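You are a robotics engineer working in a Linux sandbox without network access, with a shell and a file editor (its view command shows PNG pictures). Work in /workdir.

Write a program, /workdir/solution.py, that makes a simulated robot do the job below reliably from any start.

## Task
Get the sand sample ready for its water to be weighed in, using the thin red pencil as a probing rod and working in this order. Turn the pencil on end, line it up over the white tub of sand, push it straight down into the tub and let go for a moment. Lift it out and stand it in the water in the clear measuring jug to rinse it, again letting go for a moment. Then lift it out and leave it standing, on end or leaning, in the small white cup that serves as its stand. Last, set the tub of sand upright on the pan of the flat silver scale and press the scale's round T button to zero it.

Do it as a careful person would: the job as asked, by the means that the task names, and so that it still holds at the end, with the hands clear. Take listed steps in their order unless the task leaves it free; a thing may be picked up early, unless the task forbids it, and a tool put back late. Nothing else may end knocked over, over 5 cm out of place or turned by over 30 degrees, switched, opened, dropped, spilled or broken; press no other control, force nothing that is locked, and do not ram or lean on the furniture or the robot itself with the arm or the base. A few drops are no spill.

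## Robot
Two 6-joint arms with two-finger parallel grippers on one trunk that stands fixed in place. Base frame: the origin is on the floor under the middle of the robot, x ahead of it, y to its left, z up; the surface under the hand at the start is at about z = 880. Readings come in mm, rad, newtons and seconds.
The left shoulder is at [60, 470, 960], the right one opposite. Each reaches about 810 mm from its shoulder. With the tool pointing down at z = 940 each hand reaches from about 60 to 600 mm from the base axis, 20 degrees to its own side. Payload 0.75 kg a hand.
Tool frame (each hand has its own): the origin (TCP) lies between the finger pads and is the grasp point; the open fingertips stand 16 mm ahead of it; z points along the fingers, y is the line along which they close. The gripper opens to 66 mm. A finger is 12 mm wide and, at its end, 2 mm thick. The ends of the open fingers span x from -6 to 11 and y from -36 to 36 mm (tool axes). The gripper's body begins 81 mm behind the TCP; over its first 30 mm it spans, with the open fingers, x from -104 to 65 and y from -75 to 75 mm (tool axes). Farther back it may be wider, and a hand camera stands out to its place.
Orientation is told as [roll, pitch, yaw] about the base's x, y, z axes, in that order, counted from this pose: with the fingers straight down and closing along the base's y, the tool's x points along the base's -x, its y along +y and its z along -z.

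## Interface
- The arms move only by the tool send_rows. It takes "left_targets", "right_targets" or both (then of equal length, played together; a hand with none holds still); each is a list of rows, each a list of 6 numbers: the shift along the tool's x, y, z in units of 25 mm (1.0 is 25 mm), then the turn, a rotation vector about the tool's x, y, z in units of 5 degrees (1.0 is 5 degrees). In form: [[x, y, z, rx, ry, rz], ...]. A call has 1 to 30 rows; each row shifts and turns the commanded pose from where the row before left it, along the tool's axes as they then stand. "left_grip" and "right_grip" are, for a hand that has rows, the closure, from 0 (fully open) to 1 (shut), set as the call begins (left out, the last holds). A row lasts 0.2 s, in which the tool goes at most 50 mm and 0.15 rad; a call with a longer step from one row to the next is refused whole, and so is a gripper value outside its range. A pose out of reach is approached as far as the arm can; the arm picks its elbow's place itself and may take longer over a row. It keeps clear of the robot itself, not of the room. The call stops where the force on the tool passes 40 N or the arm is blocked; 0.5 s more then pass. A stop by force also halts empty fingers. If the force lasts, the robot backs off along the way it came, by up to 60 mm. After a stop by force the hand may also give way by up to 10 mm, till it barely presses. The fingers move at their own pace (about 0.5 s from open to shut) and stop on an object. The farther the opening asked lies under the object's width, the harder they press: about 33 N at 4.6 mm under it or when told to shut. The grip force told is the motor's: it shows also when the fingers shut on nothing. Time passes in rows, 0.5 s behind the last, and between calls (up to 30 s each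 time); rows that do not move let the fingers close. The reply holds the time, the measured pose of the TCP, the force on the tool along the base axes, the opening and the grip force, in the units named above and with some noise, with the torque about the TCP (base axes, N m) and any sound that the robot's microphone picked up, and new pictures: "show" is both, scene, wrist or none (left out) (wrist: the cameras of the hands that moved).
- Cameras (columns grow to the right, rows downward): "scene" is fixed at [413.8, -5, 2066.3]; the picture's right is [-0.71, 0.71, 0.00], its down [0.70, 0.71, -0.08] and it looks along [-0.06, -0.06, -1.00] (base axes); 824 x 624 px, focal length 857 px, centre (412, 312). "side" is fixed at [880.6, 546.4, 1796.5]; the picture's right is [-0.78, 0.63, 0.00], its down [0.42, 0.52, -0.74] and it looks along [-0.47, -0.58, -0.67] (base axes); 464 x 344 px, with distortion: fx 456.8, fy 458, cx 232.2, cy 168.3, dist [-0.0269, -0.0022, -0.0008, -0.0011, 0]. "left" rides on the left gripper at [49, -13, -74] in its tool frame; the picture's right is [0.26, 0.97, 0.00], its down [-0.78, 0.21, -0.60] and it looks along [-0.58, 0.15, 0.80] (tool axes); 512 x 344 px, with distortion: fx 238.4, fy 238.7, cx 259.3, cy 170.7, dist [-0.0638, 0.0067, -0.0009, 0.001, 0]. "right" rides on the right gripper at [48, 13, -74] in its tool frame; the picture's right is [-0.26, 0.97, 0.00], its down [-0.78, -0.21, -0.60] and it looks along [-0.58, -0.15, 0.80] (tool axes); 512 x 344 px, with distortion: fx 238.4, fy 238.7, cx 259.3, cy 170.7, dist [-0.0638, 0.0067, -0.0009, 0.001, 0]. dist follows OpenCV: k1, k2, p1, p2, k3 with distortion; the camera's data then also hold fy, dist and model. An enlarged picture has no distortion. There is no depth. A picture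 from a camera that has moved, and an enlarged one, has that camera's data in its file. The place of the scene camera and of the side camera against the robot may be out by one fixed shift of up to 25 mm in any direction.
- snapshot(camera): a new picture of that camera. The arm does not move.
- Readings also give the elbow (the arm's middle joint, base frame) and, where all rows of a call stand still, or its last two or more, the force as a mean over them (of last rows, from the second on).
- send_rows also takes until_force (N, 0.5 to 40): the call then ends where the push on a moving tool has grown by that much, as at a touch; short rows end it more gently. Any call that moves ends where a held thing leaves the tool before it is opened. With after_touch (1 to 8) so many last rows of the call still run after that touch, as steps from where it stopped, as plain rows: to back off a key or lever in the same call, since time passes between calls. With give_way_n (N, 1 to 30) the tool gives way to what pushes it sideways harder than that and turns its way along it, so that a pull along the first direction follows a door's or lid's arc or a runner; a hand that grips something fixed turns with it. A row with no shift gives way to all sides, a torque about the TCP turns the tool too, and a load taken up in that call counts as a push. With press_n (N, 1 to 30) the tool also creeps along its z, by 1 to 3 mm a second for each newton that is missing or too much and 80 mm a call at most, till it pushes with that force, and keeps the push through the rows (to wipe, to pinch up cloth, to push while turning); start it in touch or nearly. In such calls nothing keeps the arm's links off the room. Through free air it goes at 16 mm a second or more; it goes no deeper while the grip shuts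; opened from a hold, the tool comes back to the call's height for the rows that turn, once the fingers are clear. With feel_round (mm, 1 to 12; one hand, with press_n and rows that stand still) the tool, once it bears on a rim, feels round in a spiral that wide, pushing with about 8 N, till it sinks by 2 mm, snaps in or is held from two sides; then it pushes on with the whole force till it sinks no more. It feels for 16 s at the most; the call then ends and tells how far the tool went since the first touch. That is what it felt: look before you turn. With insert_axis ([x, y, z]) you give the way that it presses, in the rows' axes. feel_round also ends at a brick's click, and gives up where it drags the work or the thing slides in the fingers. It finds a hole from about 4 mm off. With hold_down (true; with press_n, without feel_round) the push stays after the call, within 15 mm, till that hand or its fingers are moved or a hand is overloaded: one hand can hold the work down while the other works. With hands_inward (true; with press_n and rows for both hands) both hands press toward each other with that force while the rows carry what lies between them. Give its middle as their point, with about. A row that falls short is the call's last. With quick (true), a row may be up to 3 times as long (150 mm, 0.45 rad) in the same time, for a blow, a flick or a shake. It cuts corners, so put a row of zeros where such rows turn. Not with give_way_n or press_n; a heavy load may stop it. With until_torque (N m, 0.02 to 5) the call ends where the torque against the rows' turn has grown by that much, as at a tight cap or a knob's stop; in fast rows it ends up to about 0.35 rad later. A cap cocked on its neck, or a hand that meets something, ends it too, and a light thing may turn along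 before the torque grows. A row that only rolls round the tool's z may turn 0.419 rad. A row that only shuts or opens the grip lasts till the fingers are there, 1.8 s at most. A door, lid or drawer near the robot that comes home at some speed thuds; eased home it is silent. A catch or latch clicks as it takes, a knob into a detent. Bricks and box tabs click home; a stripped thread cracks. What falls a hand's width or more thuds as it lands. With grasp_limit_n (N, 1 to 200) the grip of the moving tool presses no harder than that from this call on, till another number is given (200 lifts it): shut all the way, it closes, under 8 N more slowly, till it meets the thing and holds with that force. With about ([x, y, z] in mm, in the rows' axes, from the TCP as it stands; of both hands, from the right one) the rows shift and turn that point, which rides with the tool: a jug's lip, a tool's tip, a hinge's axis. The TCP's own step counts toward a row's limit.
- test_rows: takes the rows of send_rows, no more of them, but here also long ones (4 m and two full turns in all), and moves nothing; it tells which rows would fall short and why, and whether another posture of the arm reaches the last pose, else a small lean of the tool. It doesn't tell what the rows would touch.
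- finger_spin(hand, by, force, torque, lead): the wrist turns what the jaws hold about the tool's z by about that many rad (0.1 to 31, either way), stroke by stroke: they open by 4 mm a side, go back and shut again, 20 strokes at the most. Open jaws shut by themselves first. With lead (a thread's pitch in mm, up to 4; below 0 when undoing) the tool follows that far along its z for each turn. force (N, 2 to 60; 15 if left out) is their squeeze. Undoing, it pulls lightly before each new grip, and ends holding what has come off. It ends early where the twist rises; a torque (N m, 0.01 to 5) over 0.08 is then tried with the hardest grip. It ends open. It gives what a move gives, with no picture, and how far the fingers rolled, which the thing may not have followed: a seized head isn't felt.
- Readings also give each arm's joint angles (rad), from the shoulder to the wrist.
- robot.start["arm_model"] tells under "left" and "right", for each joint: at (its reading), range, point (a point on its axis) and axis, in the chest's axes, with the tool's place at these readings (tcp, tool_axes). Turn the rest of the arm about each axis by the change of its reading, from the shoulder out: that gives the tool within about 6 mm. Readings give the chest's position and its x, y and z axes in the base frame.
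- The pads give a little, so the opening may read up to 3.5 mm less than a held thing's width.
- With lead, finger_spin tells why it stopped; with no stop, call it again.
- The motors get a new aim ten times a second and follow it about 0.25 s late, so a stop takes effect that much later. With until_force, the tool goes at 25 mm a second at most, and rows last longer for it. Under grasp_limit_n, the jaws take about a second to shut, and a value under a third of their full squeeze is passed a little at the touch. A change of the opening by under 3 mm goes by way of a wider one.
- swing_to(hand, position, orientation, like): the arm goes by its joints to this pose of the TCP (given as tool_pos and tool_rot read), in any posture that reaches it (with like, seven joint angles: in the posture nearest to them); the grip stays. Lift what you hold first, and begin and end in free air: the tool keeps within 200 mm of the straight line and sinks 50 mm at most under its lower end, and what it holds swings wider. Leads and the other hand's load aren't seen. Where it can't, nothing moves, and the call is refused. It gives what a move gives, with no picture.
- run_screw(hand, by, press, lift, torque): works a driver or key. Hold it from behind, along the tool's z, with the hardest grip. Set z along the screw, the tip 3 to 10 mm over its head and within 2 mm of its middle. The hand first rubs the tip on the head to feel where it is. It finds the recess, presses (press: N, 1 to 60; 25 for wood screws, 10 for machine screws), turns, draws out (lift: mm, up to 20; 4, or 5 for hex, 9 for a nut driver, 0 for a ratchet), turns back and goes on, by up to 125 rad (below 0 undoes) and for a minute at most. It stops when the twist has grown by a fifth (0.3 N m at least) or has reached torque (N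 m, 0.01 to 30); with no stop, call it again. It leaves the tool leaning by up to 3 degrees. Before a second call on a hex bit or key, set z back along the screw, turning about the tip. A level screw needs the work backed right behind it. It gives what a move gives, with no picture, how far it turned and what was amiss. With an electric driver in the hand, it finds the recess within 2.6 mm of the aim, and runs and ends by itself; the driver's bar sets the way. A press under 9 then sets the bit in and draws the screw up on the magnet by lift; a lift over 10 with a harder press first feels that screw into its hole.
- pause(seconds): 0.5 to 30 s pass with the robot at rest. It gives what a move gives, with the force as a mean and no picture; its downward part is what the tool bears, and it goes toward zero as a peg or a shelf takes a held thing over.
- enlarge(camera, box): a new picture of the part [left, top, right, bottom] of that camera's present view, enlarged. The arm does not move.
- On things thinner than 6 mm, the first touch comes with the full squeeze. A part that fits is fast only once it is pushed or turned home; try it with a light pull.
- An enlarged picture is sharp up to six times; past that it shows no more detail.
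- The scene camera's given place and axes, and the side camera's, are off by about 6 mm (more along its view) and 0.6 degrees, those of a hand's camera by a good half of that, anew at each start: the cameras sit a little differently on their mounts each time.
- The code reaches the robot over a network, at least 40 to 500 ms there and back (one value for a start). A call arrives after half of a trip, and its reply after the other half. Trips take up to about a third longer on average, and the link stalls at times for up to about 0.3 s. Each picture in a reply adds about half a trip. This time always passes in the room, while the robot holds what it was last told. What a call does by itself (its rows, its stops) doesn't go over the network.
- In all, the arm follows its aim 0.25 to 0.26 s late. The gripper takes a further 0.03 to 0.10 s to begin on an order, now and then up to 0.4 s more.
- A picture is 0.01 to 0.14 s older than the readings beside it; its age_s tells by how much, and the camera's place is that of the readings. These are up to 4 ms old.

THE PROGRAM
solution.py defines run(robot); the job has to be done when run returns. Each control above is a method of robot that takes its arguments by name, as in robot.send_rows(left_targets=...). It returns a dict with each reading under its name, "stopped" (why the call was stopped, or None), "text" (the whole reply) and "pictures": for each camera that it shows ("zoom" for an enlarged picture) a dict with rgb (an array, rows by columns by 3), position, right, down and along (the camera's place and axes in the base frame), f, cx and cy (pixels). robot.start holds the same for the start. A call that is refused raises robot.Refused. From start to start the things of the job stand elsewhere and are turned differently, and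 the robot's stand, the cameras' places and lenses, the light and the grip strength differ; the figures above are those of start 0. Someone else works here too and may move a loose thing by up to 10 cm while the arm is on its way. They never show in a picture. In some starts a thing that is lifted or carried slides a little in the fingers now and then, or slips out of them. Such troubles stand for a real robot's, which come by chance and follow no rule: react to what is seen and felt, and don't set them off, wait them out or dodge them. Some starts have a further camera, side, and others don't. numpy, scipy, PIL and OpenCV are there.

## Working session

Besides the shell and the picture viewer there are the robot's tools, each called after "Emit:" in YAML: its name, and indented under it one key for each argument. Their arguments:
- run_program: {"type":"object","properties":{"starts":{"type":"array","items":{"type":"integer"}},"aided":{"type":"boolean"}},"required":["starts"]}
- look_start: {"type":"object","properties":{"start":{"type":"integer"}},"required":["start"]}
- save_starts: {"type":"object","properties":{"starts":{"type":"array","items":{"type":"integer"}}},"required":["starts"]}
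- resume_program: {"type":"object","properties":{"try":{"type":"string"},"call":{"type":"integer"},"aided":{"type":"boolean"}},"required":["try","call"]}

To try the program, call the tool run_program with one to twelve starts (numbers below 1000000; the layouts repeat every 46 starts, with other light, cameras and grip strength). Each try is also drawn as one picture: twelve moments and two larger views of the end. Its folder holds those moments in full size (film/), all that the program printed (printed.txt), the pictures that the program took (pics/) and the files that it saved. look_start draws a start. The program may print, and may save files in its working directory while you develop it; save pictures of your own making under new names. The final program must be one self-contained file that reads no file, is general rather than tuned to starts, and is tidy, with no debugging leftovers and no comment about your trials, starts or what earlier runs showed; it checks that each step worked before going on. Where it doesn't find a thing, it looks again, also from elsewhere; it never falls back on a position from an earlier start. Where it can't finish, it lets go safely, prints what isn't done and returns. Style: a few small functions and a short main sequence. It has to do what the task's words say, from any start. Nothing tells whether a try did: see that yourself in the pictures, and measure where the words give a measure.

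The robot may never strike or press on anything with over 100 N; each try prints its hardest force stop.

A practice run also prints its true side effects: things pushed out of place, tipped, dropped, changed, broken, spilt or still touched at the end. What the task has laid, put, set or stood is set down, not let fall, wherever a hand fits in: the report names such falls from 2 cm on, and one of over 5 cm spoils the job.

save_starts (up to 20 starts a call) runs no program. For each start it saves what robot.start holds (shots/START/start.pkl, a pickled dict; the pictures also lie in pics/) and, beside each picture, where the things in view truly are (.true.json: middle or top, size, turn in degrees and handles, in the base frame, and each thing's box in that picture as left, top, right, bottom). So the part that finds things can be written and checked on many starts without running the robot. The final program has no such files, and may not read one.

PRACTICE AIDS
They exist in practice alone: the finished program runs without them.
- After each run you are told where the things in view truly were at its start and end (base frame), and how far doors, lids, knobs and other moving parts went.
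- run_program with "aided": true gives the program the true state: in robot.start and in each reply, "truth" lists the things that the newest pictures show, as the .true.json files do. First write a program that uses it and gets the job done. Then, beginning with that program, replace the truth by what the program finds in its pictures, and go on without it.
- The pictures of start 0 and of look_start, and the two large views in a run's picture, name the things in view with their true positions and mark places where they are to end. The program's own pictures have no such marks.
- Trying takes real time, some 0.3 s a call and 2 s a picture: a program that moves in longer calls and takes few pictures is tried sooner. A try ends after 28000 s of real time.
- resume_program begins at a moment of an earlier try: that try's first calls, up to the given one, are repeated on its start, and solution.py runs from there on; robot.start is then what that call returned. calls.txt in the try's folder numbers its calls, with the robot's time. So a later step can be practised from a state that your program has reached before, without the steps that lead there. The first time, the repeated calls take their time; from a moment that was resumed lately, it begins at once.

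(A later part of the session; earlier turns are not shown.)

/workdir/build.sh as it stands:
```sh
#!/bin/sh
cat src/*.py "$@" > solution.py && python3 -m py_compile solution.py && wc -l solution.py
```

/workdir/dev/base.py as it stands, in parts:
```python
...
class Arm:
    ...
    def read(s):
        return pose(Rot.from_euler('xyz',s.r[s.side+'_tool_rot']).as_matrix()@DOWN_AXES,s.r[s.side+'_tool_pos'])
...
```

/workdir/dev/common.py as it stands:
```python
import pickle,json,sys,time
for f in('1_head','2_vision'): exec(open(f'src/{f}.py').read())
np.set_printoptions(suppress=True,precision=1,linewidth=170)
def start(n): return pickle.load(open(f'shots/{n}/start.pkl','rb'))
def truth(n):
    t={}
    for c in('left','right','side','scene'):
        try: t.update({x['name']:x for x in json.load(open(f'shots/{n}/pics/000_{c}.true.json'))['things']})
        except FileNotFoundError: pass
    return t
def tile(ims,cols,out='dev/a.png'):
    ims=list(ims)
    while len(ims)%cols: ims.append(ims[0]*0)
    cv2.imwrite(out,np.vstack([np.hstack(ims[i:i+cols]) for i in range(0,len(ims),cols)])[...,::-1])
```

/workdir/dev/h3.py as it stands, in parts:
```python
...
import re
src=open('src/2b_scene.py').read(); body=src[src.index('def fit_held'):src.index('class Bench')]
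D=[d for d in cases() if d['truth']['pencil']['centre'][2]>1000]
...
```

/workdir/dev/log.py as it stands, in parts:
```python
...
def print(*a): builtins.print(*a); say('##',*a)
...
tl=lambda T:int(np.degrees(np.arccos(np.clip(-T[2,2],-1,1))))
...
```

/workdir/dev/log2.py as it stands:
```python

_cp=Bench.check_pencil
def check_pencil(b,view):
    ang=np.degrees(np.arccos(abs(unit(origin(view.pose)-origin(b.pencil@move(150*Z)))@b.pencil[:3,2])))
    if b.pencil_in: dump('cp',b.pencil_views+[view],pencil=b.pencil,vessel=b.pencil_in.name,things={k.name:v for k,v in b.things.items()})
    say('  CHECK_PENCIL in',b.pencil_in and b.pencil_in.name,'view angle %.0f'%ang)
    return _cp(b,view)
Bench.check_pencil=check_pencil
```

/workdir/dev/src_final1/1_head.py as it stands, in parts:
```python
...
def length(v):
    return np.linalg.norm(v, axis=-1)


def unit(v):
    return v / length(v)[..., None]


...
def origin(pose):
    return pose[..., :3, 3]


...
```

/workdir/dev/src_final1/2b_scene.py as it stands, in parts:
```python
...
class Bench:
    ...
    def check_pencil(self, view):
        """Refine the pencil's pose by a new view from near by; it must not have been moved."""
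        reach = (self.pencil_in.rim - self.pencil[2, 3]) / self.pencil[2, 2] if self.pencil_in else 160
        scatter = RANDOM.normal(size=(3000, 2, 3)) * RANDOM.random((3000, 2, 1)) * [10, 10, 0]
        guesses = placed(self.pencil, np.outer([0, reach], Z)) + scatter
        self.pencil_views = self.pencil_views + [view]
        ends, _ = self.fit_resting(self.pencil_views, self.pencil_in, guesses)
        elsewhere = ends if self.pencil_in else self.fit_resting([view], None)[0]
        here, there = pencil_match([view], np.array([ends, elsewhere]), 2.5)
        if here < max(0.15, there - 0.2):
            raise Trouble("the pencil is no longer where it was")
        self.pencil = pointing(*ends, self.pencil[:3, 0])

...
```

Emit:
run_program:
  starts: [303,34,20]
  aided: true

```text
start 303: the program ran to its end; ended at 418 s after 196 calls; force stops 0; side effects: none; picture: runs/032_start303/film.png
truly, at the start (base frame, mm): pencil middle [332.0, 113.0, 884.0], turned -117.0 degrees; sand tub middle [365.0, -55.0, 923.0], turned -180.0 degrees; measuring jug middle [576.0, 151.0, 952.0], turned -3.0 degrees; dosing cup middle [545.0, 29.0, 923.0], turned -162.0 degrees; kitchen scale pan top [594.0, -130.0, 898.0], turned -90.0 degrees; kitchen scale tare button middle [489.0, -195.0, 899.0], slid to -0.0 (shut 0.0, open 2.0); mixer switch middle [566.0, 460.0, 1157.0], turned to -60.0 degrees (shut -60.0, open 60.0); gauging trowel middle [330.0, -755.0, 908.0], turned -90.0 degrees; belt start button middle [554.0, -556.0, 943.0], slid to -0.0 (shut 0.0, open 4.0); marker pen middle [296.0, -230.0, 889.0], turned -90.0 degrees; belt stop button middle [554.0, -622.0, 943.0], slid to -0.0 (shut 0.0, open 4.0); mixer paddle middle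 [640.0, 460.0, 977.0], turned to -0.0 degrees (shut 0.0, open 360.0); belt direction switch middle [617.0, -556.0, 944.0], turned to -35.0 degrees (shut -35.0, open 35.0); mixing bowl middle [640.0, 460.0, 965.0], turned -90.0 degrees; belt speed switch middle [617.0, -622.0, 944.0], turned to -35.0 degrees (shut -35.0, open 35.0); mixer head middle [725.0, 460.0, 1180.0], slid to 0.0 (shut 0.0, open 170.0)
truly, at the end (base frame, mm): pencil middle [523.0, 31.0, 959.0], turned -2.0 degrees; sand tub middle [599.0, -125.0, 941.0], turned 174.0 degrees; measuring jug middle [576.0, 152.0, 952.0], turned -2.0 degrees; dosing cup middle [545.0, 27.0, 923.0], turned -162.0 degrees; kitchen scale pan top [594.0, -130.0, 898.0], turned -90.0 degrees; kitchen scale tare button middle [489.0, -195.0, 899.0], slid to -0.0 (shut 0.0, open 2.0); gauging trowel middle [330.0, -755.0, 908.0], turned -90.0 degrees; belt start button middle [554.0, -556.0, 943.0], slid to -0.0 (shut 0.0, open 4.0); marker pen middle [296.0, -230.0, 889.0], turned -90.0 degrees; belt stop button middle [554.0, -622.0, 943.0], slid to -0.0 (shut 0.0, open 4.0); mixer paddle middle [640.0, 460.0, 977.0], turned to -0.0 degrees (shut 0.0, open 360.0); belt direction switch middle [617.0, -556.0, 944.0], turned to -35.0 degrees (shut -35.0, open 35.0); mixing bowl middle [640.0, 460.0, 965.0], turned -90.0 degrees; belt speed switch middle [617.0, -622.0, 944.0], turned to -35.0 degrees (shut -35.0, open 35.0); mixer head middle [725.0, 460.0, 1180.0], slid to 0.0 (shut 0.0, open 170.0)
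truly, parts that move: kitchen scale tare button slides from 0 (shut) to 2 (open) mm: -0 at the start, -0 to 2 on the way, -0 at the end; mixer switch turns from -60 (shut) to 60 (open) degrees: -60 at the start, -60 to -60 on the way, -60 at the end; belt start button slides from 0 (shut) to 4 (open) mm: -0 at the start, -0 to -0 on the way, -0 at the end; belt stop button slides from 0 (shut) to 4 (open) mm: -0 at the start, -0 to -0 on the way, -0 at the end; mixer paddle turns from 0 (shut) to 360 (open) degrees: -0 at the start, -0 to -0 on the way, -0 at the end; belt direction switch turns from -35 (shut) to 35 (open) degrees: -35 at the start, -35 to -35 on the way, -35 at the end; belt speed switch turns from -35 (shut) to 35 (open) degrees: -35 at the start, -35 to -35 on the way, -35 at the end; mixer head slides from 0 (shut) to 170 (open) mm: 0 at the start, 0 to 0 on the way, 0 at the end
Done: finding the things
Done: probing the sand
Done: rinsing the pencil
Done: standing the pencil in its cup
Done: setting the tub on the scale
Done: zeroing the scale

start 34: the program ran to its end; ended at 410 s after 205 calls; force stops 0; side effects: none; picture: runs/032_start34/film.png
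truly, at the start (base frame, mm): pencil middle [321.0, 102.0, 884.0], turned 61.0 degrees; sand tub middle [323.0, -115.0, 923.0], turned 115.0 degrees; measuring jug middle [604.0, 121.0, 952.0], turned 43.0 degrees; dosing cup middle [450.0, 30.0, 923.0], turned -90.0 degrees; kitchen scale pan top [588.0, -180.0, 898.0], turned -90.0 degrees; kitchen scale tare button middle [483.0, -245.0, 899.0], slid to -0.0 (shut 0.0, open 2.0); mixer switch middle [566.0, 410.0, 1157.0], turned to -60.0 degrees (shut -60.0, open 60.0); marker pen middle [290.0, -280.0, 889.0], turned -90.0 degrees; mixer paddle middle [640.0, 410.0, 977.0], turned to -0.0 degrees (shut 0.0, open 360.0); mixing bowl middle [640.0, 410.0, 965.0], turned -90.0 degrees; kitchen scale middle [570.0, -180.0, 889.0], turned -90.0 degrees; mixer head middle [725.0, 410.0, 1180.0], slid to 0.0 (shut 0.0, open 170.0)
truly, at the end (base frame, mm): pencil middle [452.0, 52.0, 959.0], turned -90.0 degrees; sand tub middle [599.0, -181.0, 941.0], turned 109.0 degrees; measuring jug middle [604.0, 121.0, 952.0], turned 43.0 degrees; dosing cup middle [450.0, 30.0, 923.0], turned -90.0 degrees; kitchen scale pan top [588.0, -180.0, 898.0], turned -90.0 degrees; kitchen scale tare button middle [483.0, -245.0, 899.0], slid to -0.0 (shut 0.0, open 2.0); marker pen middle [290.0, -280.0, 889.0], turned -90.0 degrees; belt start button middle [554.0, -606.0, 943.0], slid to -0.0 (shut 0.0, open 4.0); gauging trowel middle [330.0, -805.0, 908.0], turned -90.0 degrees; belt stop button middle [554.0, -672.0, 943.0], slid to -0.0 (shut 0.0, open 4.0); mixer paddle middle [640.0, 410.0, 977.0], turned to -0.0 degrees (shut 0.0, open 360.0); belt direction switch middle [617.0, -606.0, 944.0], turned to -35.0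 degrees (shut -35.0, open 35.0); mixing bowl middle [640.0, 410.0, 965.0], turned -90.0 degrees; belt speed switch middle [617.0, -672.0, 944.0], turned to -35.0 degrees (shut -35.0, open 35.0)
truly, parts that move: kitchen scale tare button slides from 0 (shut) to 2 (open) mm: -0 at the start, -0 to 2 on the way, -0 at the end; mixer switch turns from -60 (shut) to 60 (open) degrees: -60 at the start, -60 to -60 on the way, -60 at the end; mixer paddle turns from 0 (shut) to 360 (open) degrees: -0 at the start, -0 to -0 on the way, -0 at the end; mixer head slides from 0 (shut) to 170 (open) mm: 0 at the start, 0 to 0 on the way, 0 at the end; belt speed switch turns from -35 (shut) to 35 (open) degrees: -35 at the start, -35 to -35 on the way, -35 at the end; top tool chest drawer slides from 0 (shut) to 375 (open) mm: 0 at the start, 0 to 0 on the way, 0 at the end; belt start button slides from 0 (shut) to 4 (open) mm: -0 at the start, -0 to -0 on the way, -0 at the end; belt stop button slides from 0 (shut) to 4 (open) mm: -0 at the start, -0 to -0 on the way, -0 at the end
Done: finding the things
While probing the sand: the pencil is no longer where it was
Done: probing the sand
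Done: rinsing the pencil
Done: standing the pencil in its cup
Done: setting the tub on the scale
Done: zeroing the scale

start 20: the program ran to its end; ended at 406 s after 199 calls; force stops 0; side effects: none; picture: runs/032_start20/film.png
truly, at the start (base frame, mm): pencil middle [331.0, 108.0, 884.0], turned 71.0 degrees; sand tub middle [351.0, -98.0, 923.0], turned 145.0 degrees; measuring jug middle [543.0, 203.0, 952.0], turned -143.0 degrees; dosing cup middle [452.0, 30.0, 923.0], turned -90.0 degrees; kitchen scale pan top [590.0, -180.0, 898.0], turned -90.0 degrees; kitchen scale tare button middle [485.0, -245.0, 899.0], slid to -0.0 (shut 0.0, open 2.0); mixer switch middle [616.0, 410.0, 1157.0], turned to -60.0 degrees (shut -60.0, open 60.0); marker pen middle [292.0, -280.0, 889.0], turned -90.0 degrees; gauging trowel middle [380.0, -805.0, 908.0], turned -90.0 degrees; belt start button middle [604.0, -606.0, 943.0], slid to -0.0 (shut 0.0, open 4.0); belt stop button middle [604.0, -672.0, 943.0], slid to -0.0 (shut 0.0, open 4.0); mixer paddle middle [690.0, 410.0, 977.0], turned to -0.0 degrees (shut 0.0, open 360.0); belt direction switch middle [667.0, -606.0, 944.0], turned to -35.0 degrees (shut -35.0, open 35.0); mixing bowl middle [690.0, 410.0, 965.0], turned -90.0 degrees
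truly, at the end (base frame, mm): pencil middle [430.0, 34.0, 959.0], turned -8.0 degrees; sand tub middle [595.0, -174.0, 941.0], turned 142.0 degrees; measuring jug middle [543.0, 203.0, 952.0], turned -143.0 degrees; dosing cup middle [452.0, 30.0, 923.0], turned -90.0 degrees; kitchen scale pan top [590.0, -180.0, 898.0], turned -90.0 degrees; kitchen scale tare button middle [485.0, -245.0, 899.0], slid to -0.0 (shut 0.0, open 2.0); marker pen middle [292.0, -280.0, 889.0], turned -90.0 degrees; mixer switch middle [616.0, 410.0, 1157.0], turned to -60.0 degrees (shut -60.0, open 60.0); gauging trowel middle [380.0, -805.0, 908.0], turned -90.0 degrees; belt start button middle [604.0, -606.0, 943.0], slid to -0.0 (shut 0.0, open 4.0); belt stop button middle [604.0, -672.0, 943.0], slid to -0.0 (shut 0.0, open 4.0)
truly, parts that move: kitchen scale tare button slides from 0 (shut) to 2 (open) mm: -0 at the start, -0 to 2 on the way, -0 at the end; mixer switch turns from -60 (shut) to 60 (open) degrees: -60 at the start, -60 to -60 on the way, -60 at the end; belt start button slides from 0 (shut) to 4 (open) mm: -0 at the start, -0 to -0 on the way, -0 at the end; belt stop button slides from 0 (shut) to 4 (open) mm: -0 at the start, -0 to -0 on the way, -0 at the end; mixer paddle turns from 0 (shut) to 360 (open) degrees: -0 at the start, -0 to -0 on the way, -0 at the end; belt direction switch turns from -35 (shut) to 35 (open) degrees: -35 at the start, -35 to -35 on the way, -35 at the end; mixer head slides from 0 (shut) to 170 (open) mm: 0 at the start, 0 to 0 on the way, 0 at the end; top tool chest drawer slides from 0 (shut) to 375 (open) mm: 0 at the start, 0 to 0 on the way, 0 at the end
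Done: finding the things
Done: probing the sand
Done: rinsing the pencil
Done: standing the pencil in its cup
Done: setting the tub on the scale
Done: zeroing the scale
```

```bash
cd /workdir; for s in 303 34 20; do echo == $s; grep -A1 -E "CHECK_PENCIL|PICK" runs/032_start$s/out.txt | grep -E "CHECK|PICK|fit_pencil" | cut -c1-120; ls runs/032_start$s | grep cp | tr '\n' ' '; done; cat dev/offline.py | head -40
```

```text
== 303
[26 66s] PICK for tub left al 78 u s141 tilt 11
[28 78s]   CHECK_PENCIL in None view angle 67
[28 78s]   fit_pencil 0.78 [0.81, 0.81] c[333.1 110.1 884. ] lean 90 az 63 | err [-0.4  0.8  0. ] true lean 90 az 63 lo 
[32 85s]   CHECK_PENCIL in None view angle 61
[32 85s]   fit_pencil 0.78 [0.81, 0.81, 0.81] c[333. 110. 884.] lean 90 az 63 | err [-0.4  0.7  0. ] true lean 90 az 63 
[68 155s] PICK for jug left al 45 u s159 tilt 82
[71 171s]   CHECK_PENCIL in tub view angle 17
[71 171s]   fit_pencil 0.40 [0.36, 0.7, 0.29] c[329.8 -33.5 954.7] lean 37 az 154 | err [-0.4  1.8 -1.3] true lean 36 az
[75 177s]   CHECK_PENCIL in tub view angle 17
[75 177s]   fit_pencil 0.36 [0.36, 0.7, 0.29, 0.3] c[329.9 -33.8 954.4] lean 37 az 154 | err [-0.3  1.5 -1.6] true lean 
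[112 242s] PICK for cup left al 45 u s159 tilt 46
[114 252s]   CHECK_PENCIL in jug view angle 22
[114 252s]   fit_pencil 0.55 [0.57, 0.74, 0.57] c[549.3 187.3 967.2] lean 15 az 115 | err [ 1.6  0.6 -0.8] true lean 11 
[117 258s]   CHECK_PENCIL in jug view angle 19
[117 258s]   fit_pencil 0.52 [0.57, 0.74, 0.58, 0.5] c[549.4 187.2 967.3] lean 15 az 115 | err [ 1.6  0.5 -0.7] true lea
d071_cp.pkl d075_cp.pkl d114_cp.pkl d117_cp.pkl == 34
[26 63s] PICK for tub left al 78 u s141 tilt 11
[28 76s]   CHECK_PENCIL in None view angle 69
[28 76s]   fit_pencil 0.76 [0.77, 0.81] c[330.4 103.4 884. ] lean 90 az -119 | err [ 0.6  0.6 -0. ] true lean 90 az -119
[33 82s]   CHECK_PENCIL in None view angle 63
[33 82s]   fit_pencil 0.51 [0.77, 0.81, 0.01] c[330.4 103.4 884. ] lean 90 az -119 | err [34.6 91.5 -0. ] true lean 90 a
[43 96s] PICK for tub left al 102 d s127 tilt 11
[45 106s]   CHECK_PENCIL in None view angle 58
[45 106s]   fit_pencil 0.57 [0.77, 0.41] c[295.7  13.5 884. ] lean 90 az -119 | err [-0.1  1.8  0. ] true lean 90 az -11
[48 112s]   CHECK_PENCIL in None view angle 50
[48 112s]   fit_pencil 0.53 [0.77, 0.41, 0.46] c[295.7  13.4 884. ] lean 90 az -119 | err [-0.1  1.7  0. ] true lean 90 
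[82 174s] PICK for jug left al 45 u s159 tilt 68
[85 187s]   CHECK_PENCIL in tub view angle 20
[85 187s]   fit_pencil 0.54 [0.55, 0.78, 0.45] c[312.3 -74.  954.2] lean 37 az 116 | err [ 0.6  0.4 -0.8] true lean 33 a
[89 193s]   CHECK_PENCIL in tub view angle 18
[89 193s]   fit_pencil 0.50 [0.55, 0.78, 0.46, 0.4] c[312.5 -74.  954.1] lean 37 az 117 | err [ 0.8  0.4 -0.9] true lean
[122 250s] PICK for cup left al 45 u s159 tilt 56
[124 260s]   CHECK_PENCIL in jug view angle 21
[124 260s]   fit_pencil 0.43 [0.52, 0.55, 0.38] c[568.8 131.1 967.1] lean 13 az 140 | err [ 0.7 -0.7 -0.9] true lean 9 a
[128 266s]   CHECK_PENCIL in jug view angle 19
[128 266s]   fit_pencil 0.40 [0.51, 0.55, 0.38, 0.35] c[568.7 131.  967. ] lean 13 az 140 | err [ 0.6 -0.8 -1. ] true le
d085_cp.pkl d089_cp.pkl d124_cp.pkl d128_cp.pkl == 20
[26 64s] PICK for tub left al 90 u s140 tilt 0
[28 77s]   CHECK_PENCIL in None view angle 79
[28 77s]   fit_pencil 0.80 [0.82, 0.82] c[347.1 111.5 884. ] lean 90 az -109 | err [0.3 1.  0. ] true lean 90 az -109 lo
[34 85s]   CHECK_PENCIL in None view angle 75
[34 85s]   fit_pencil 0.80 [0.82, 0.82, 0.82] c[347.1 111.6 884. ] lean 90 az -109 | err [0.3 1.1 0. ] true lean 90 az -
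[66 143s] PICK for jug left al 45 u s159 tilt 78
[69 158s]   CHECK_PENCIL in tub view angle 19
[69 158s]   fit_pencil 0.50 [0.51, 0.81, 0.34] c[343.  -57.2 953.9] lean 37 az 126 | err [-0.6  0.1 -1.1] true lean 33 a
[73 164s]   CHECK_PENCIL in tub view angle 18
[73 164s]   fit_pencil 0.45 [0.51, 0.8, 0.35, 0.34] c[343.  -57.2 953.9] lean 37 az 126 | err [-0.5  0.1 -0.1] true lean
[111 228s] PICK for cup left al 45 u s159 tilt 58
[114 242s]   CHECK_PENCIL in jug view angle 20
[114 242s]   fit_pencil 0.47 [0.51, 0.61, 0.49] c[533.9 202.7 967.2] lean 13 az -167 | err [ 0.5  0.6 -0.8] true lean 9 
[118 248s]   CHECK_PENCIL in jug view angle 20
[118 248s]   fit_pencil 0.46 [0.5, 0.61, 0.5, 0.48] c[534.1 202.5 967.3] lean 14 az -167 | err [ 0.7  0.5 -0.7] true lea
d069_cp.pkl d073_cp.pkl d114_cp.pkl d118_cp.pkl exec(open('dev/common.py').read())
for f in('2b_scene','3_arm','4_plan','5_job'): exec(open(f'src/{f}.py').read())
class Fake:
    def __init__(s,n): s.start=start(n)
    def enlarge(s,camera,box):
        p=dict(s.start['pictures']['scene']); x0,y0,x1,y1=box; k=824/(x1-x0)
        p['rgb']=cv2.resize(p['rgb'][y0:y1,x0:x1],(824,624),interpolation=cv2.INTER_CUBIC); p['f']*=k; p['cx']=(p['cx']-x0)*k; p['cy']=(p['cy']-y0)*k
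        return {'pictures':{'zoom':p}}
def wrap(a): return (a+180)%360-180
def true_bench(n):
    t=truth(n); b=Bench.__new__(Bench); b.things={}; b.pencil_in=None
    for k,name in((TUB,'sand tub'),(CUP,'dosing cup'),(JUG,'measuring jug')):
        b.things[k]=move(np.array(t[name]['centre'])*[1,1,0])@turn(Z,t[name]['yaw'])@move(-14.7*X*(k is JUG))
    b.things[SCALE]=move(np.array(t['kitchen scale pan']['top'])*[1,1,0])
    m=b.bowl=t.get('mixing bowl',{'centre':{6:[690,460],9:[690,460],26:[740,460],40:[640,510]}.get(n%46)})['centre']; b.mixer=[[m[0]+x,m[1]-5,-99,115,BENCH,1320] for x in(0,130)]
    T=move(t['pencil']['centre'])@turn(Z,t['pencil']['yaw']); b.pencil=pointing(origin(T@move(82*X)),origin(T),-Z)
    return b,t
```

```bash
cd /workdir; python3 - <<'E'
p='src/2b_scene.py'; s=open(p).read()
old='''        if here < max(0.15, there - 0.2):
'''
new='''        side_on = length(np.cross(unit(origin(view.pose) - ends[1]), self.pencil[:3, 2]))
        if here < max(min(side_on / 2, 0.15), there - 0.2):         # seen end-on, it shows little red
'''
assert old in s; open(p,'w').write(s.replace(old,new))
p='src/3_arm.py'; s=open(p).read(); print(repr(s[-120:])); print(repr(open('src/4_plan.py').read()[:90])); print(repr(open('src/2b_scene.py').read()[-40:]),repr(s[:60]))
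E
cat > dev/force30.py <<'E'

_ph=pencil_holds
def pencil_holds(source,target):
    for h,c in _ph(source,target):
        yield h,c+(0 if source is None or (abs(tl(h)-30)<3 and h[2,0]>0) else 30)
E
LC_ALL=C ./build.sh dev/log.py dev/log2.py dev/force30.py
```

```text
'iew, _ in shots], self.camera, np.sign(self.shoulder[1]))\n        return [self.learn(bench, *shot) for shot in shots]\n\n\n'
'\n# ---------------------------------------------------------------- planning\n\nPAD, TIP = 2'
' 140, 165], Z))]\n        return tubes\n\n\n' '# ----------------------------------------------------------'
1231 solution.py
```

Emit:
run_program:
  starts: [303,5,34,33]
  aided: true

```text
start 303: the program ran to its end; ended at 444 s after 208 calls; force stops 0; side effects: none; picture: runs/033_start303/film.png
truly, at the start (base frame, mm): pencil middle [332.0, 113.0, 884.0], turned -117.0 degrees; sand tub middle [365.0, -55.0, 923.0], turned -180.0 degrees; measuring jug middle [576.0, 151.0, 952.0], turned -3.0 degrees; dosing cup middle [545.0, 29.0, 923.0], turned -162.0 degrees; kitchen scale pan top [594.0, -130.0, 898.0], turned -90.0 degrees; kitchen scale tare button middle [489.0, -195.0, 899.0], slid to -0.0 (shut 0.0, open 2.0); mixer switch middle [566.0, 460.0, 1157.0], turned to -60.0 degrees (shut -60.0, open 60.0); gauging trowel middle [330.0, -755.0, 908.0], turned -90.0 degrees; belt start button middle [554.0, -556.0, 943.0], slid to -0.0 (shut 0.0, open 4.0); marker pen middle [296.0, -230.0, 889.0], turned -90.0 degrees; belt stop button middle [554.0, -622.0, 943.0], slid to -0.0 (shut 0.0, open 4.0); mixer paddle middle [640.0, 460.0, 977.0], turned to -0.0 degrees (shut 0.0, open 360.0); belt direction switch middle [617.0, -556.0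, 944.0], turned to -35.0 degrees (shut -35.0, open 35.0); mixing bowl middle [640.0, 460.0, 965.0], turned -90.0 degrees; belt speed switch middle [617.0, -622.0, 944.0], turned to -35.0 degrees (shut -35.0, open 35.0); mixer head middle [725.0, 460.0, 1180.0], slid to 0.0 (shut 0.0, open 170.0)
truly, at the end (base frame, mm): pencil middle [535.0, 49.0, 959.0], turned -52.0 degrees; sand tub middle [601.0, -124.0, 941.0], turned 175.0 degrees; measuring jug middle [576.0, 151.0, 952.0], turned -3.0 degrees; dosing cup middle [547.0, 30.0, 923.0], turned -162.0 degrees; kitchen scale pan top [594.0, -130.0, 898.0], turned -90.0 degrees; kitchen scale tare button middle [489.0, -195.0, 899.0], slid to -0.0 (shut 0.0, open 2.0); gauging trowel middle [330.0, -755.0, 908.0], turned -90.0 degrees; belt start button middle [554.0, -556.0, 943.0], slid to -0.0 (shut 0.0, open 4.0); marker pen middle [296.0, -230.0, 889.0], turned -90.0 degrees; belt stop button middle [554.0, -622.0, 943.0], slid to -0.0 (shut 0.0, open 4.0); mixer paddle middle [640.0, 460.0, 977.0], turned to -0.0 degrees (shut 0.0, open 360.0); belt direction switch middle [617.0, -556.0, 944.0], turned to -35.0 degrees (shut -35.0, open 35.0); mixing bowl middle [640.0, 460.0, 965.0], turned -90.0 degrees; belt speed switch middle [617.0, -622.0, 944.0], turned to -35.0 degrees (shut -35.0, open 35.0); mixer head middle [725.0, 460.0, 1180.0], slid to 0.0 (shut 0.0, open 170.0)
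truly, parts that move: kitchen scale tare button slides from 0 (shut) to 2 (open) mm: -0 at the start, -0 to 2 on the way, -0 at the end; mixer switch turns from -60 (shut) to 60 (open) degrees: -60 at the start, -60 to -60 on the way, -60 at the end; belt start button slides from 0 (shut) to 4 (open) mm: -0 at the start, -0 to -0 on the way, -0 at the end; belt stop button slides from 0 (shut) to 4 (open) mm: -0 at the start, -0 to -0 on the way, -0 at the end; mixer paddle turns from 0 (shut) to 360 (open) degrees: -0 at the start, -0 to -0 on the way, -0 at the end; belt direction switch turns from -35 (shut) to 35 (open) degrees: -35 at the start, -35 to -35 on the way, -35 at the end; belt speed switch turns from -35 (shut) to 35 (open) degrees: -35 at the start, -35 to -35 on the way, -35 at the end; mixer head slides from 0 (shut) to 170 (open) mm: 0 at the start, 0 to 0 on the way, 0 at the end
Done: finding the things
While probing the sand: the pencil is no longer where it was
Done: probing the sand
Done: rinsing the pencil
Done: standing the pencil in its cup
Done: setting the tub on the scale
Done: zeroing the scale

start 5: the program ran to its end; ended at 398 s after 194 calls; force stops 0; side effects: none; picture: runs/033_start5/film.png
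truly, at the start (base frame, mm): pencil middle [312.0, 153.0, 884.0], turned -101.0 degrees; sand tub middle [340.0, -101.0, 923.0], turned -109.0 degrees; measuring jug middle [569.0, 200.0, 952.0], turned -163.0 degrees; dosing cup middle [451.0, 30.0, 923.0], turned -90.0 degrees; kitchen scale pan top [589.0, -180.0, 898.0], turned -90.0 degrees; kitchen scale tare button middle [484.0, -245.0, 899.0], slid to -0.0 (shut 0.0, open 2.0); mixer switch middle [616.0, 410.0, 1157.0], turned to -60.0 degrees (shut -60.0, open 60.0); marker pen middle [291.0, -280.0, 889.0], turned -90.0 degrees; gauging trowel middle [380.0, -805.0, 908.0], turned -90.0 degrees; belt start button middle [604.0, -606.0, 943.0], slid to -0.0 (shut 0.0, open 4.0); belt stop button middle [604.0, -672.0, 943.0], slid to -0.0 (shut 0.0, open 4.0); mixer paddle middle [690.0, 410.0, 977.0], turned to -0.0 degrees (shut 0.0, open 360.0); mixing bowl middle [690.0, 410.0, 965.0], turned -90.0 degrees; belt direction switch middle [667.0, -606.0, 944.0], turned to -35.0 degrees (shut -35.0, open 35.0)
truly, at the end (base frame, mm): pencil middle [433.0, 34.0, 959.0], turned -11.0 degrees; sand tub middle [597.0, -176.0, 941.0], turned -114.0 degrees; measuring jug middle [569.0, 199.0, 952.0], turned -164.0 degrees; dosing cup middle [454.0, 30.0, 923.0], turned -90.0 degrees; kitchen scale pan top [589.0, -180.0, 898.0], turned -90.0 degrees; kitchen scale tare button middle [484.0, -245.0, 899.0], slid to -0.0 (shut 0.0, open 2.0); marker pen middle [291.0, -280.0, 889.0], turned -90.0 degrees; gauging trowel middle [380.0, -805.0, 908.0], turned -90.0 degrees; belt start button middle [604.0, -606.0, 943.0], slid to -0.0 (shut 0.0, open 4.0); belt stop button middle [604.0, -672.0, 943.0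], slid to -0.0 (shut 0.0, open 4.0)
truly, parts that move: kitchen scale tare button slides from 0 (shut) to 2 (open) mm: -0 at the start, -0 to 2 on the way, -0 at the end; mixer switch turns from -60 (shut) to 60 (open) degrees: -60 at the start, -60 to -60 on the way, -60 at the end; belt start button slides from 0 (shut) to 4 (open) mm: -0 at the start, -0 to -0 on the way, -0 at the end; belt stop button slides from 0 (shut) to 4 (open) mm: -0 at the start, -0 to -0 on the way, -0 at the end; mixer paddle turns from 0 (shut) to 360 (open) degrees: -0 at the start, -0 to -0 on the way, -0 at the end; belt direction switch turns from -35 (shut) to 35 (open) degrees: -35 at the start, -35 to -35 on the way, -35 at the end; mixer head slides from 0 (shut) to 170 (open) mm: 0 at the start, 0 to 0 on the way, 0 at the end; top tool chest drawer slides from 0 (shut) to 375 (open) mm: 0 at the start, 0 to 0 on the way, 0 at the end
Done: finding the things
Done: probing the sand
Done: rinsing the pencil
Done: standing the pencil in its cup
Done: setting the tub on the scale
Done: zeroing the scale

start 34: the program ran to its end; ended at 416 s after 216 calls; force stops 0; side effects: none; picture: runs/033_start34/film.png
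truly, at the start (base frame, mm): pencil middle [321.0, 102.0, 884.0], turned 61.0 degrees; sand tub middle [323.0, -115.0, 923.0], turned 115.0 degrees; measuring jug middle [604.0, 121.0, 952.0], turned 43.0 degrees; dosing cup middle [450.0, 30.0, 923.0], turned -90.0 degrees; kitchen scale pan top [588.0, -180.0, 898.0], turned -90.0 degrees; kitchen scale tare button middle [483.0, -245.0, 899.0], slid to -0.0 (shut 0.0, open 2.0); mixer switch middle [566.0, 410.0, 1157.0], turned to -60.0 degrees (shut -60.0, open 60.0); marker pen middle [290.0, -280.0, 889.0], turned -90.0 degrees; mixer paddle middle [640.0, 410.0, 977.0], turned to -0.0 degrees (shut 0.0, open 360.0); mixing bowl middle [640.0, 410.0, 965.0], turned -90.0 degrees; kitchen scale middle [570.0, -180.0, 889.0], turned -90.0 degrees; mixer head middle [725.0, 410.0, 1180.0], slid to 0.0 (shut 0.0, open 170.0)
truly, at the end (base frame, mm): pencil middle [450.0, 52.0, 959.0], turned -89.0 degrees; sand tub middle [603.0, -180.0, 941.0], turned 108.0 degrees; measuring jug middle [604.0, 121.0, 952.0], turned 43.0 degrees; dosing cup middle [451.0, 31.0, 923.0], turned -90.0 degrees; kitchen scale pan top [588.0, -180.0, 898.0], turned -90.0 degrees; kitchen scale tare button middle [483.0, -245.0, 899.0], slid to -0.0 (shut 0.0, open 2.0); marker pen middle [290.0, -280.0, 889.0], turned -90.0 degrees; belt start button middle [554.0, -606.0, 943.0], slid to -0.0 (shut 0.0, open 4.0); gauging trowel middle [330.0, -805.0, 908.0], turned -90.0 degrees; belt stop button middle [554.0, -672.0, 943.0], slid to -0.0 (shut 0.0, open 4.0); mixer paddle middle [640.0, 410.0, 977.0], turned to -0.0 degrees (shut 0.0, open 360.0); belt direction switch middle [617.0, -606.0, 944.0], turned to -35.0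 degrees (shut -35.0, open 35.0); mixing bowl middle [640.0, 410.0, 965.0], turned -90.0 degrees; belt speed switch middle [617.0, -672.0, 944.0], turned to -35.0 degrees (shut -35.0, open 35.0); mixer head middle [725.0, 410.0, 1180.0], slid to 0.0 (shut 0.0, open 170.0)
truly, parts that move: kitchen scale tare button slides from 0 (shut) to 2 (open) mm: -0 at the start, -0 to 2 on the way, -0 at the end; mixer switch turns from -60 (shut) to 60 (open) degrees: -60 at the start, -60 to -60 on the way, -60 at the end; mixer paddle turns from 0 (shut) to 360 (open) degrees: -0 at the start, -0 to -0 on the way, -0 at the end; mixer head slides from 0 (shut) to 170 (open) mm: 0 at the start, 0 to 0 on the way, 0 at the end; belt speed switch turns from -35 (shut) to 35 (open) degrees: -35 at the start, -35 to -35 on the way, -35 at the end; plasticiser pump slides from 0 (shut) to 13 (open) mm: -0 at the start, -0 to -0 on the way, -0 at the end; top tool chest drawer slides from 0 (shut) to 375 (open) mm: 0 at the start, 0 to 0 on the way, 0 at the end; belt direction switch turns from -35 (shut) to 35 (open) degrees: -35 at the start, -35 to -35 on the way, -35 at the end
Done: finding the things
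While probing the sand: the left arm stopped: stopped in row 10 (left hand): the held thing left the tool; the commanded pose is now the measured one
Done: probing the sand
Done: rinsing the pencil
Done: standing the pencil in its cup
Done: setting the tub on the scale
Done: zeroing the scale

start 33: the program ran to its end; ended at 338 s after 182 calls; force stops 0; side effects: none; picture: runs/033_start33/film.png
truly, at the start (base frame, mm): pencil middle [368.0, 183.0, 884.0], turned 88.0 degrees; sand tub middle [373.0, -108.0, 923.0], turned -5.0 degrees; measuring jug middle [538.0, 201.0, 952.0], turned 104.0 degrees; dosing cup middle [634.0, 8.0, 923.0], turned 14.0 degrees; kitchen scale pan top [626.0, -180.0, 898.0], turned -90.0 degrees; kitchen scale tare button middle [521.0, -245.0, 899.0], slid to -0.0 (shut 0.0, open 2.0); mixer switch middle [616.0, 410.0, 1157.0], turned to -60.0 degrees (shut -60.0, open 60.0); marker pen middle [328.0, -280.0, 889.0], turned -90.0 degrees; gauging trowel middle [380.0, -805.0, 908.0], turned -90.0 degrees; belt start button middle [604.0, -606.0, 943.0], slid to -0.0 (shut 0.0, open 4.0); belt stop button middle [604.0, -672.0, 943.0], slid to -0.0 (shut 0.0, open 4.0); mixer paddle middle [690.0, 410.0, 977.0], turned to -0.0 degrees (shut 0.0, open 360.0); belt direction switch middle [667.0, -606.0, 944.0], turned to -35.0 degrees (shut -35.0, open 35.0); mixing bowl middle [690.0, 410.0, 965.0], turned -90.0 degrees
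truly, at the end (base frame, mm): pencil middle [615.0, 16.0, 959.0], turned -21.0 degrees; sand tub middle [635.0, -171.0, 941.0], turned -3.0 degrees; measuring jug middle [538.0, 201.0, 952.0], turned 104.0 degrees; dosing cup middle [635.0, 8.0, 923.0], turned 14.0 degrees; kitchen scale pan top [626.0, -180.0, 898.0], turned -90.0 degrees; kitchen scale tare button middle [521.0, -245.0, 899.0], slid to -0.0 (shut 0.0, open 2.0); marker pen middle [328.0, -280.0, 889.0], turned -90.0 degrees; mixer switch middle [616.0, 410.0, 1157.0], turned to -60.0 degrees (shut -60.0, open 60.0); gauging trowel middle [380.0, -805.0, 908.0], turned -90.0 degrees; belt start button middle [604.0, -606.0, 943.0], slid to -0.0 (shut 0.0, open 4.0); belt stop button middle [604.0, -672.0, 943.0], slid to -0.0 (shut 0.0, open 4.0)
truly, parts that move: kitchen scale tare button slides from 0 (shut) to 2 (open) mm: -0 at the start, -0 to 2 on the way, -0 at the end; mixer switch turns from -60 (shut) to 60 (open) degrees: -60 at the start, -60 to -60 on the way, -60 at the end; belt start button slides from 0 (shut) to 4 (open) mm: -0 at the start, -0 to -0 on the way, -0 at the end; belt stop button slides from 0 (shut) to 4 (open) mm: -0 at the start, -0 to -0 on the way, -0 at the end; mixer paddle turns from 0 (shut) to 360 (open) degrees: -0 at the start, -0 to -0 on the way, -0 at the end; belt direction switch turns from -35 (shut) to 35 (open) degrees: -35 at the start, -35 to -35 on the way, -35 at the end; mixer head slides from 0 (shut) to 170 (open) mm: 0 at the start, 0 to 0 on the way, 0 at the end; top tool chest drawer slides from 0 (shut) to 375 (open) mm: 0 at the start, 0 to 0 on the way, 0 at the end
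Done: finding the things
Done: probing the sand
Done: rinsing the pencil
Done: standing the pencil in its cup
Done: setting the tub on the scale
Done: zeroing the scale
```

```bash
cd /workdir; for s in 303 5 34 33; do echo == $s; grep -A1 -E "CHECK_PENCIL|PICK" runs/033_start$s/out.txt | grep -E "CHECK|PICK|fit_pencil" | grep -v None | cut -c1-125; done; diff -r src dev/src_final1
```

```text
== 303
[26 67s] PICK for tub left al 78 u s141 tilt 12
[28 80s]   fit_pencil 0.78 [0.81, 0.81] c[333.  110.1 884. ] lean 90 az 63 | err [-0.3  0.9 -0. ] true lean 90 az 63 lo 880
[33 87s]   fit_pencil 0.51 [0.81, 0.81, -0.06] c[332.8 110.1 884. ] lean 90 az 64 | err [-35.5 -44.2   0. ] true lean 90 az 6
[43 101s] PICK for tub left al 78 u s141 tilt 12
[45 112s]   fit_pencil 0.79 [0.82, 0.81] c[367.6 155.4 884. ] lean 90 az 65 | err [-0.   0.9  0. ] true lean 90 az 64 lo 880
[49 118s]   fit_pencil 0.79 [0.82, 0.81, 0.81] c[367.6 155.3 884. ] lean 90 az 65 | err [-0.   0.8  0. ] true lean 90 az 64 l
[82 184s] PICK for jug left al 29 u s160 tilt 66
[85 199s]   CHECK_PENCIL in tub view angle 6
[85 199s]   fit_pencil 0.40 [0.36, 0.7, 0.28] c[327.4 -36.8 954.4] lean 36 az 156 | err [ 0.2  1.5 -0.6] true lean 35 az 156 
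[90 207s]   CHECK_PENCIL in tub view angle 6
[90 207s]   fit_pencil 0.35 [0.36, 0.69, 0.29, 0.23] c[327.3 -37.1 954.6] lean 36 az 155 | err [-0.9  1.2 -0.4] true lean 35 
[127 274s] PICK for cup left al 29 u s160 tilt 43
[129 285s]   CHECK_PENCIL in jug view angle 7
[129 285s]   fit_pencil 0.40 [0.52, 0.69, 0.16] c[549.5 189.8 967.5] lean 13 az 117 | err [ 1.9  1.1 -0.5] true lean 9 az 111
[133 291s]   CHECK_PENCIL in jug view angle 6
[133 291s]   fit_pencil 0.34 [0.52, 0.68, 0.17, 0.19] c[549.3 189.7 967.9] lean 13 az 116 | err [ 1.7  1.  -0.1] true lean 9 
== 5
[26 65s] PICK for tub left al 78 u s141 tilt 11
[28 76s]   fit_pencil 0.76 [0.72, 0.81] c[320.4 152.5 884. ] lean 90 az 79 | err [-0.3  0.9  0. ] true lean 90 az 79 lo 880
[31 82s]   fit_pencil 0.77 [0.72, 0.81, 0.81] c[320.4 152.5 884. ] lean 90 az 79 | err [-0.3  0.9 -0. ] true lean 90 az 79 lo
[64 146s] PICK for jug left al 29 u s160 tilt 66
[67 160s]   CHECK_PENCIL in tub view angle 5
[67 160s]   fit_pencil 0.45 [0.31, 0.79, 0.34] c[312.3 -78.6 953.6] lean 37 az 146 | err [-0.7  0.  -0.4] true lean 35 az 146
[71 166s]   CHECK_PENCIL in tub view angle 6
[71 166s]   fit_pencil 0.40 [0.31, 0.79, 0.35, 0.29] c[312.4 -78.8 953.5] lean 37 az 146 | err [-0.7 -0.2  0.5] true lean 36 
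[103 222s] PICK for cup left al 29 u s160 tilt 42
[105 233s]   CHECK_PENCIL in jug view angle 8
[105 233s]   fit_pencil 0.41 [0.5, 0.57, 0.29] c[552.6 196.2 967.2] lean 12 az -169 | err [ 0.7  0.2 -0.8] true lean 9 az -16
[112 241s]   CHECK_PENCIL in jug view angle 7
[112 241s]   fit_pencil 0.38 [0.5, 0.57, 0.3, 0.33] c[552.7 196.4 967.3] lean 13 az -168 | err [ 0.8  0.4 -0.7] true lean 9 a
== 34
[26 64s] PICK for tub left al 78 u s141 tilt 12
[28 78s]   fit_pencil 0.76 [0.76, 0.81] c[330.5 103.5 884. ] lean 90 az -119 | err [0.7 0.7 0. ] true lean 90 az -119 lo 880
[32 83s]   fit_pencil 0.77 [0.76, 0.81, 0.81] c[330.5 103.6 884. ] lean 90 az -119 | err [0.7 0.8 0. ] true lean 90 az -119 l
[46 105s] PICK for tub right al 65 u s143 tilt 25
[48 115s]   fit_pencil 0.75 [0.73, 0.82] c[338.6 107.4 884. ] lean 90 az -117 | err [0.8 1.6 0. ] true lean 90 az -117 lo 880
[52 120s]   fit_pencil 0.76 [0.73, 0.82, 0.81] c[338.5 107.4 884. ] lean 90 az -117 | err [0.7 1.6 0. ] true lean 90 az -117 
[84 178s] PICK for jug left al 29 u s160 tilt 63
[86 187s]   CHECK_PENCIL in tub view angle 6
[86 187s]   fit_pencil 0.37 [0.38, 0.56, 0.3] c[343.9 -68.8 956.8] lean 33 az 71 | err [-1.8  2.6 -0.2] true lean 31 az 74 lo
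[92 194s]   CHECK_PENCIL in tub view angle 8
[92 194s]   fit_pencil 0.33 [0.38, 0.57, 0.31, 0.24] c[343.7 -68.9 957. ] lean 33 az 71 | err [-2.   2.6  1. ] true lean 31 a
[131 255s] PICK for cup left al 29 u s160 tilt 45
[133 266s]   CHECK_PENCIL in jug view angle 9
[133 266s]   fit_pencil 0.38 [0.59, 0.52, 0.21] c[580.9 141.1 966.8] lean 15 az 123 | err [ 0.7 -0.6 -1.2] true lean 11 az 12
[138 273s]   CHECK_PENCIL in jug view angle 8
[138 273s]   fit_pencil 0.33 [0.59, 0.51, 0.22, 0.23] c[580.8 141.  966.7] lean 15 az 124 | err [ 0.7 -0.8 -1.3] true lean 11
== 33
[26 60s] PICK for tub left al 78 u s141 tilt 11
[28 73s]   fit_pencil 0.79 [0.81, 0.81] c[381.6 177.6 884. ] lean 90 az -92 | err [ 1.6  0.7 -0. ] true lean 90 az -92 lo 880
[32 78s]   fit_pencil 0.79 [0.81, 0.81, 0.81] c[381.5 177.7 884. ] lean 90 az -92 | err [1.5 0.7 0. ] true lean 90 az -92 lo 
[62 130s] PICK for jug left al 29 u s160 tilt 58
[64 137s]   CHECK_PENCIL in tub view angle 10
[64 137s]   fit_pencil 0.51 [0.59, 0.8, 0.32] c[371.6 -70.2 955.9] lean 36 az 108 | err [ 0.1  0.6 -0.1] true lean 33 az 108 
[67 141s]   CHECK_PENCIL in tub view angle 9
[67 141s]   fit_pencil 0.45 [0.59, 0.8, 0.32, 0.33] c[371.5 -70.3 955.8] lean 36 az 107 | err [-0.   0.6 -0.2] true lean 33 a
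[98 191s] PICK for cup left al 29 u s160 tilt 33
[100 200s]   CHECK_PENCIL in jug view angle 8
[100 200s]   fit_pencil 0.50 [0.6, 0.75, 0.31] c[542.2 216.7 967. ] lean 15 az 108 | err [ 1.3  0.1 -1. ] true lean 11 az 108
[107 207s]   CHECK_PENCIL in jug view angle 7
[107 207s]   fit_pencil 0.42 [0.59, 0.75, 0.33, 0.21] c[542.3 216.6 967.4] lean 15 az 108 | err [ 1.4 -0.  -0.6] true lean 11
diff -r src/2b_scene.py dev/src_final1/2b_scene.py
254,255c254
<         side_on = length(np.cross(unit(origin(view.pose) - ends[1]), self.pencil[:3, 2]))
<         if here < max(min(side_on / 2, 0.15), there - 0.2):         # seen end-on, it shows little red
---
>         if here < max(0.15, there - 0.2):
```

```bash
cd /workdir; sed -i '1{/^$/d}' src/4_plan.py; LC_ALL=C ./build.sh; cp -r src dev/src_final2; diff <(cat dev/src_final1/*.py) solution.py; awk 'length>120' solution.py | wc -l; grep -n -E "truth|open\(|pickle|imwrite" solution.py
```

```text
1109 solution.py
447c447,448
<         if here < max(0.15, there - 0.2):
---
>         side_on = length(np.cross(unit(origin(view.pose) - ends[1]), self.pencil[:3, 2]))
>         if here < max(min(side_on / 2, 0.15), there - 0.2):         # seen end-on, it shows little red
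680d680
< 
0
```

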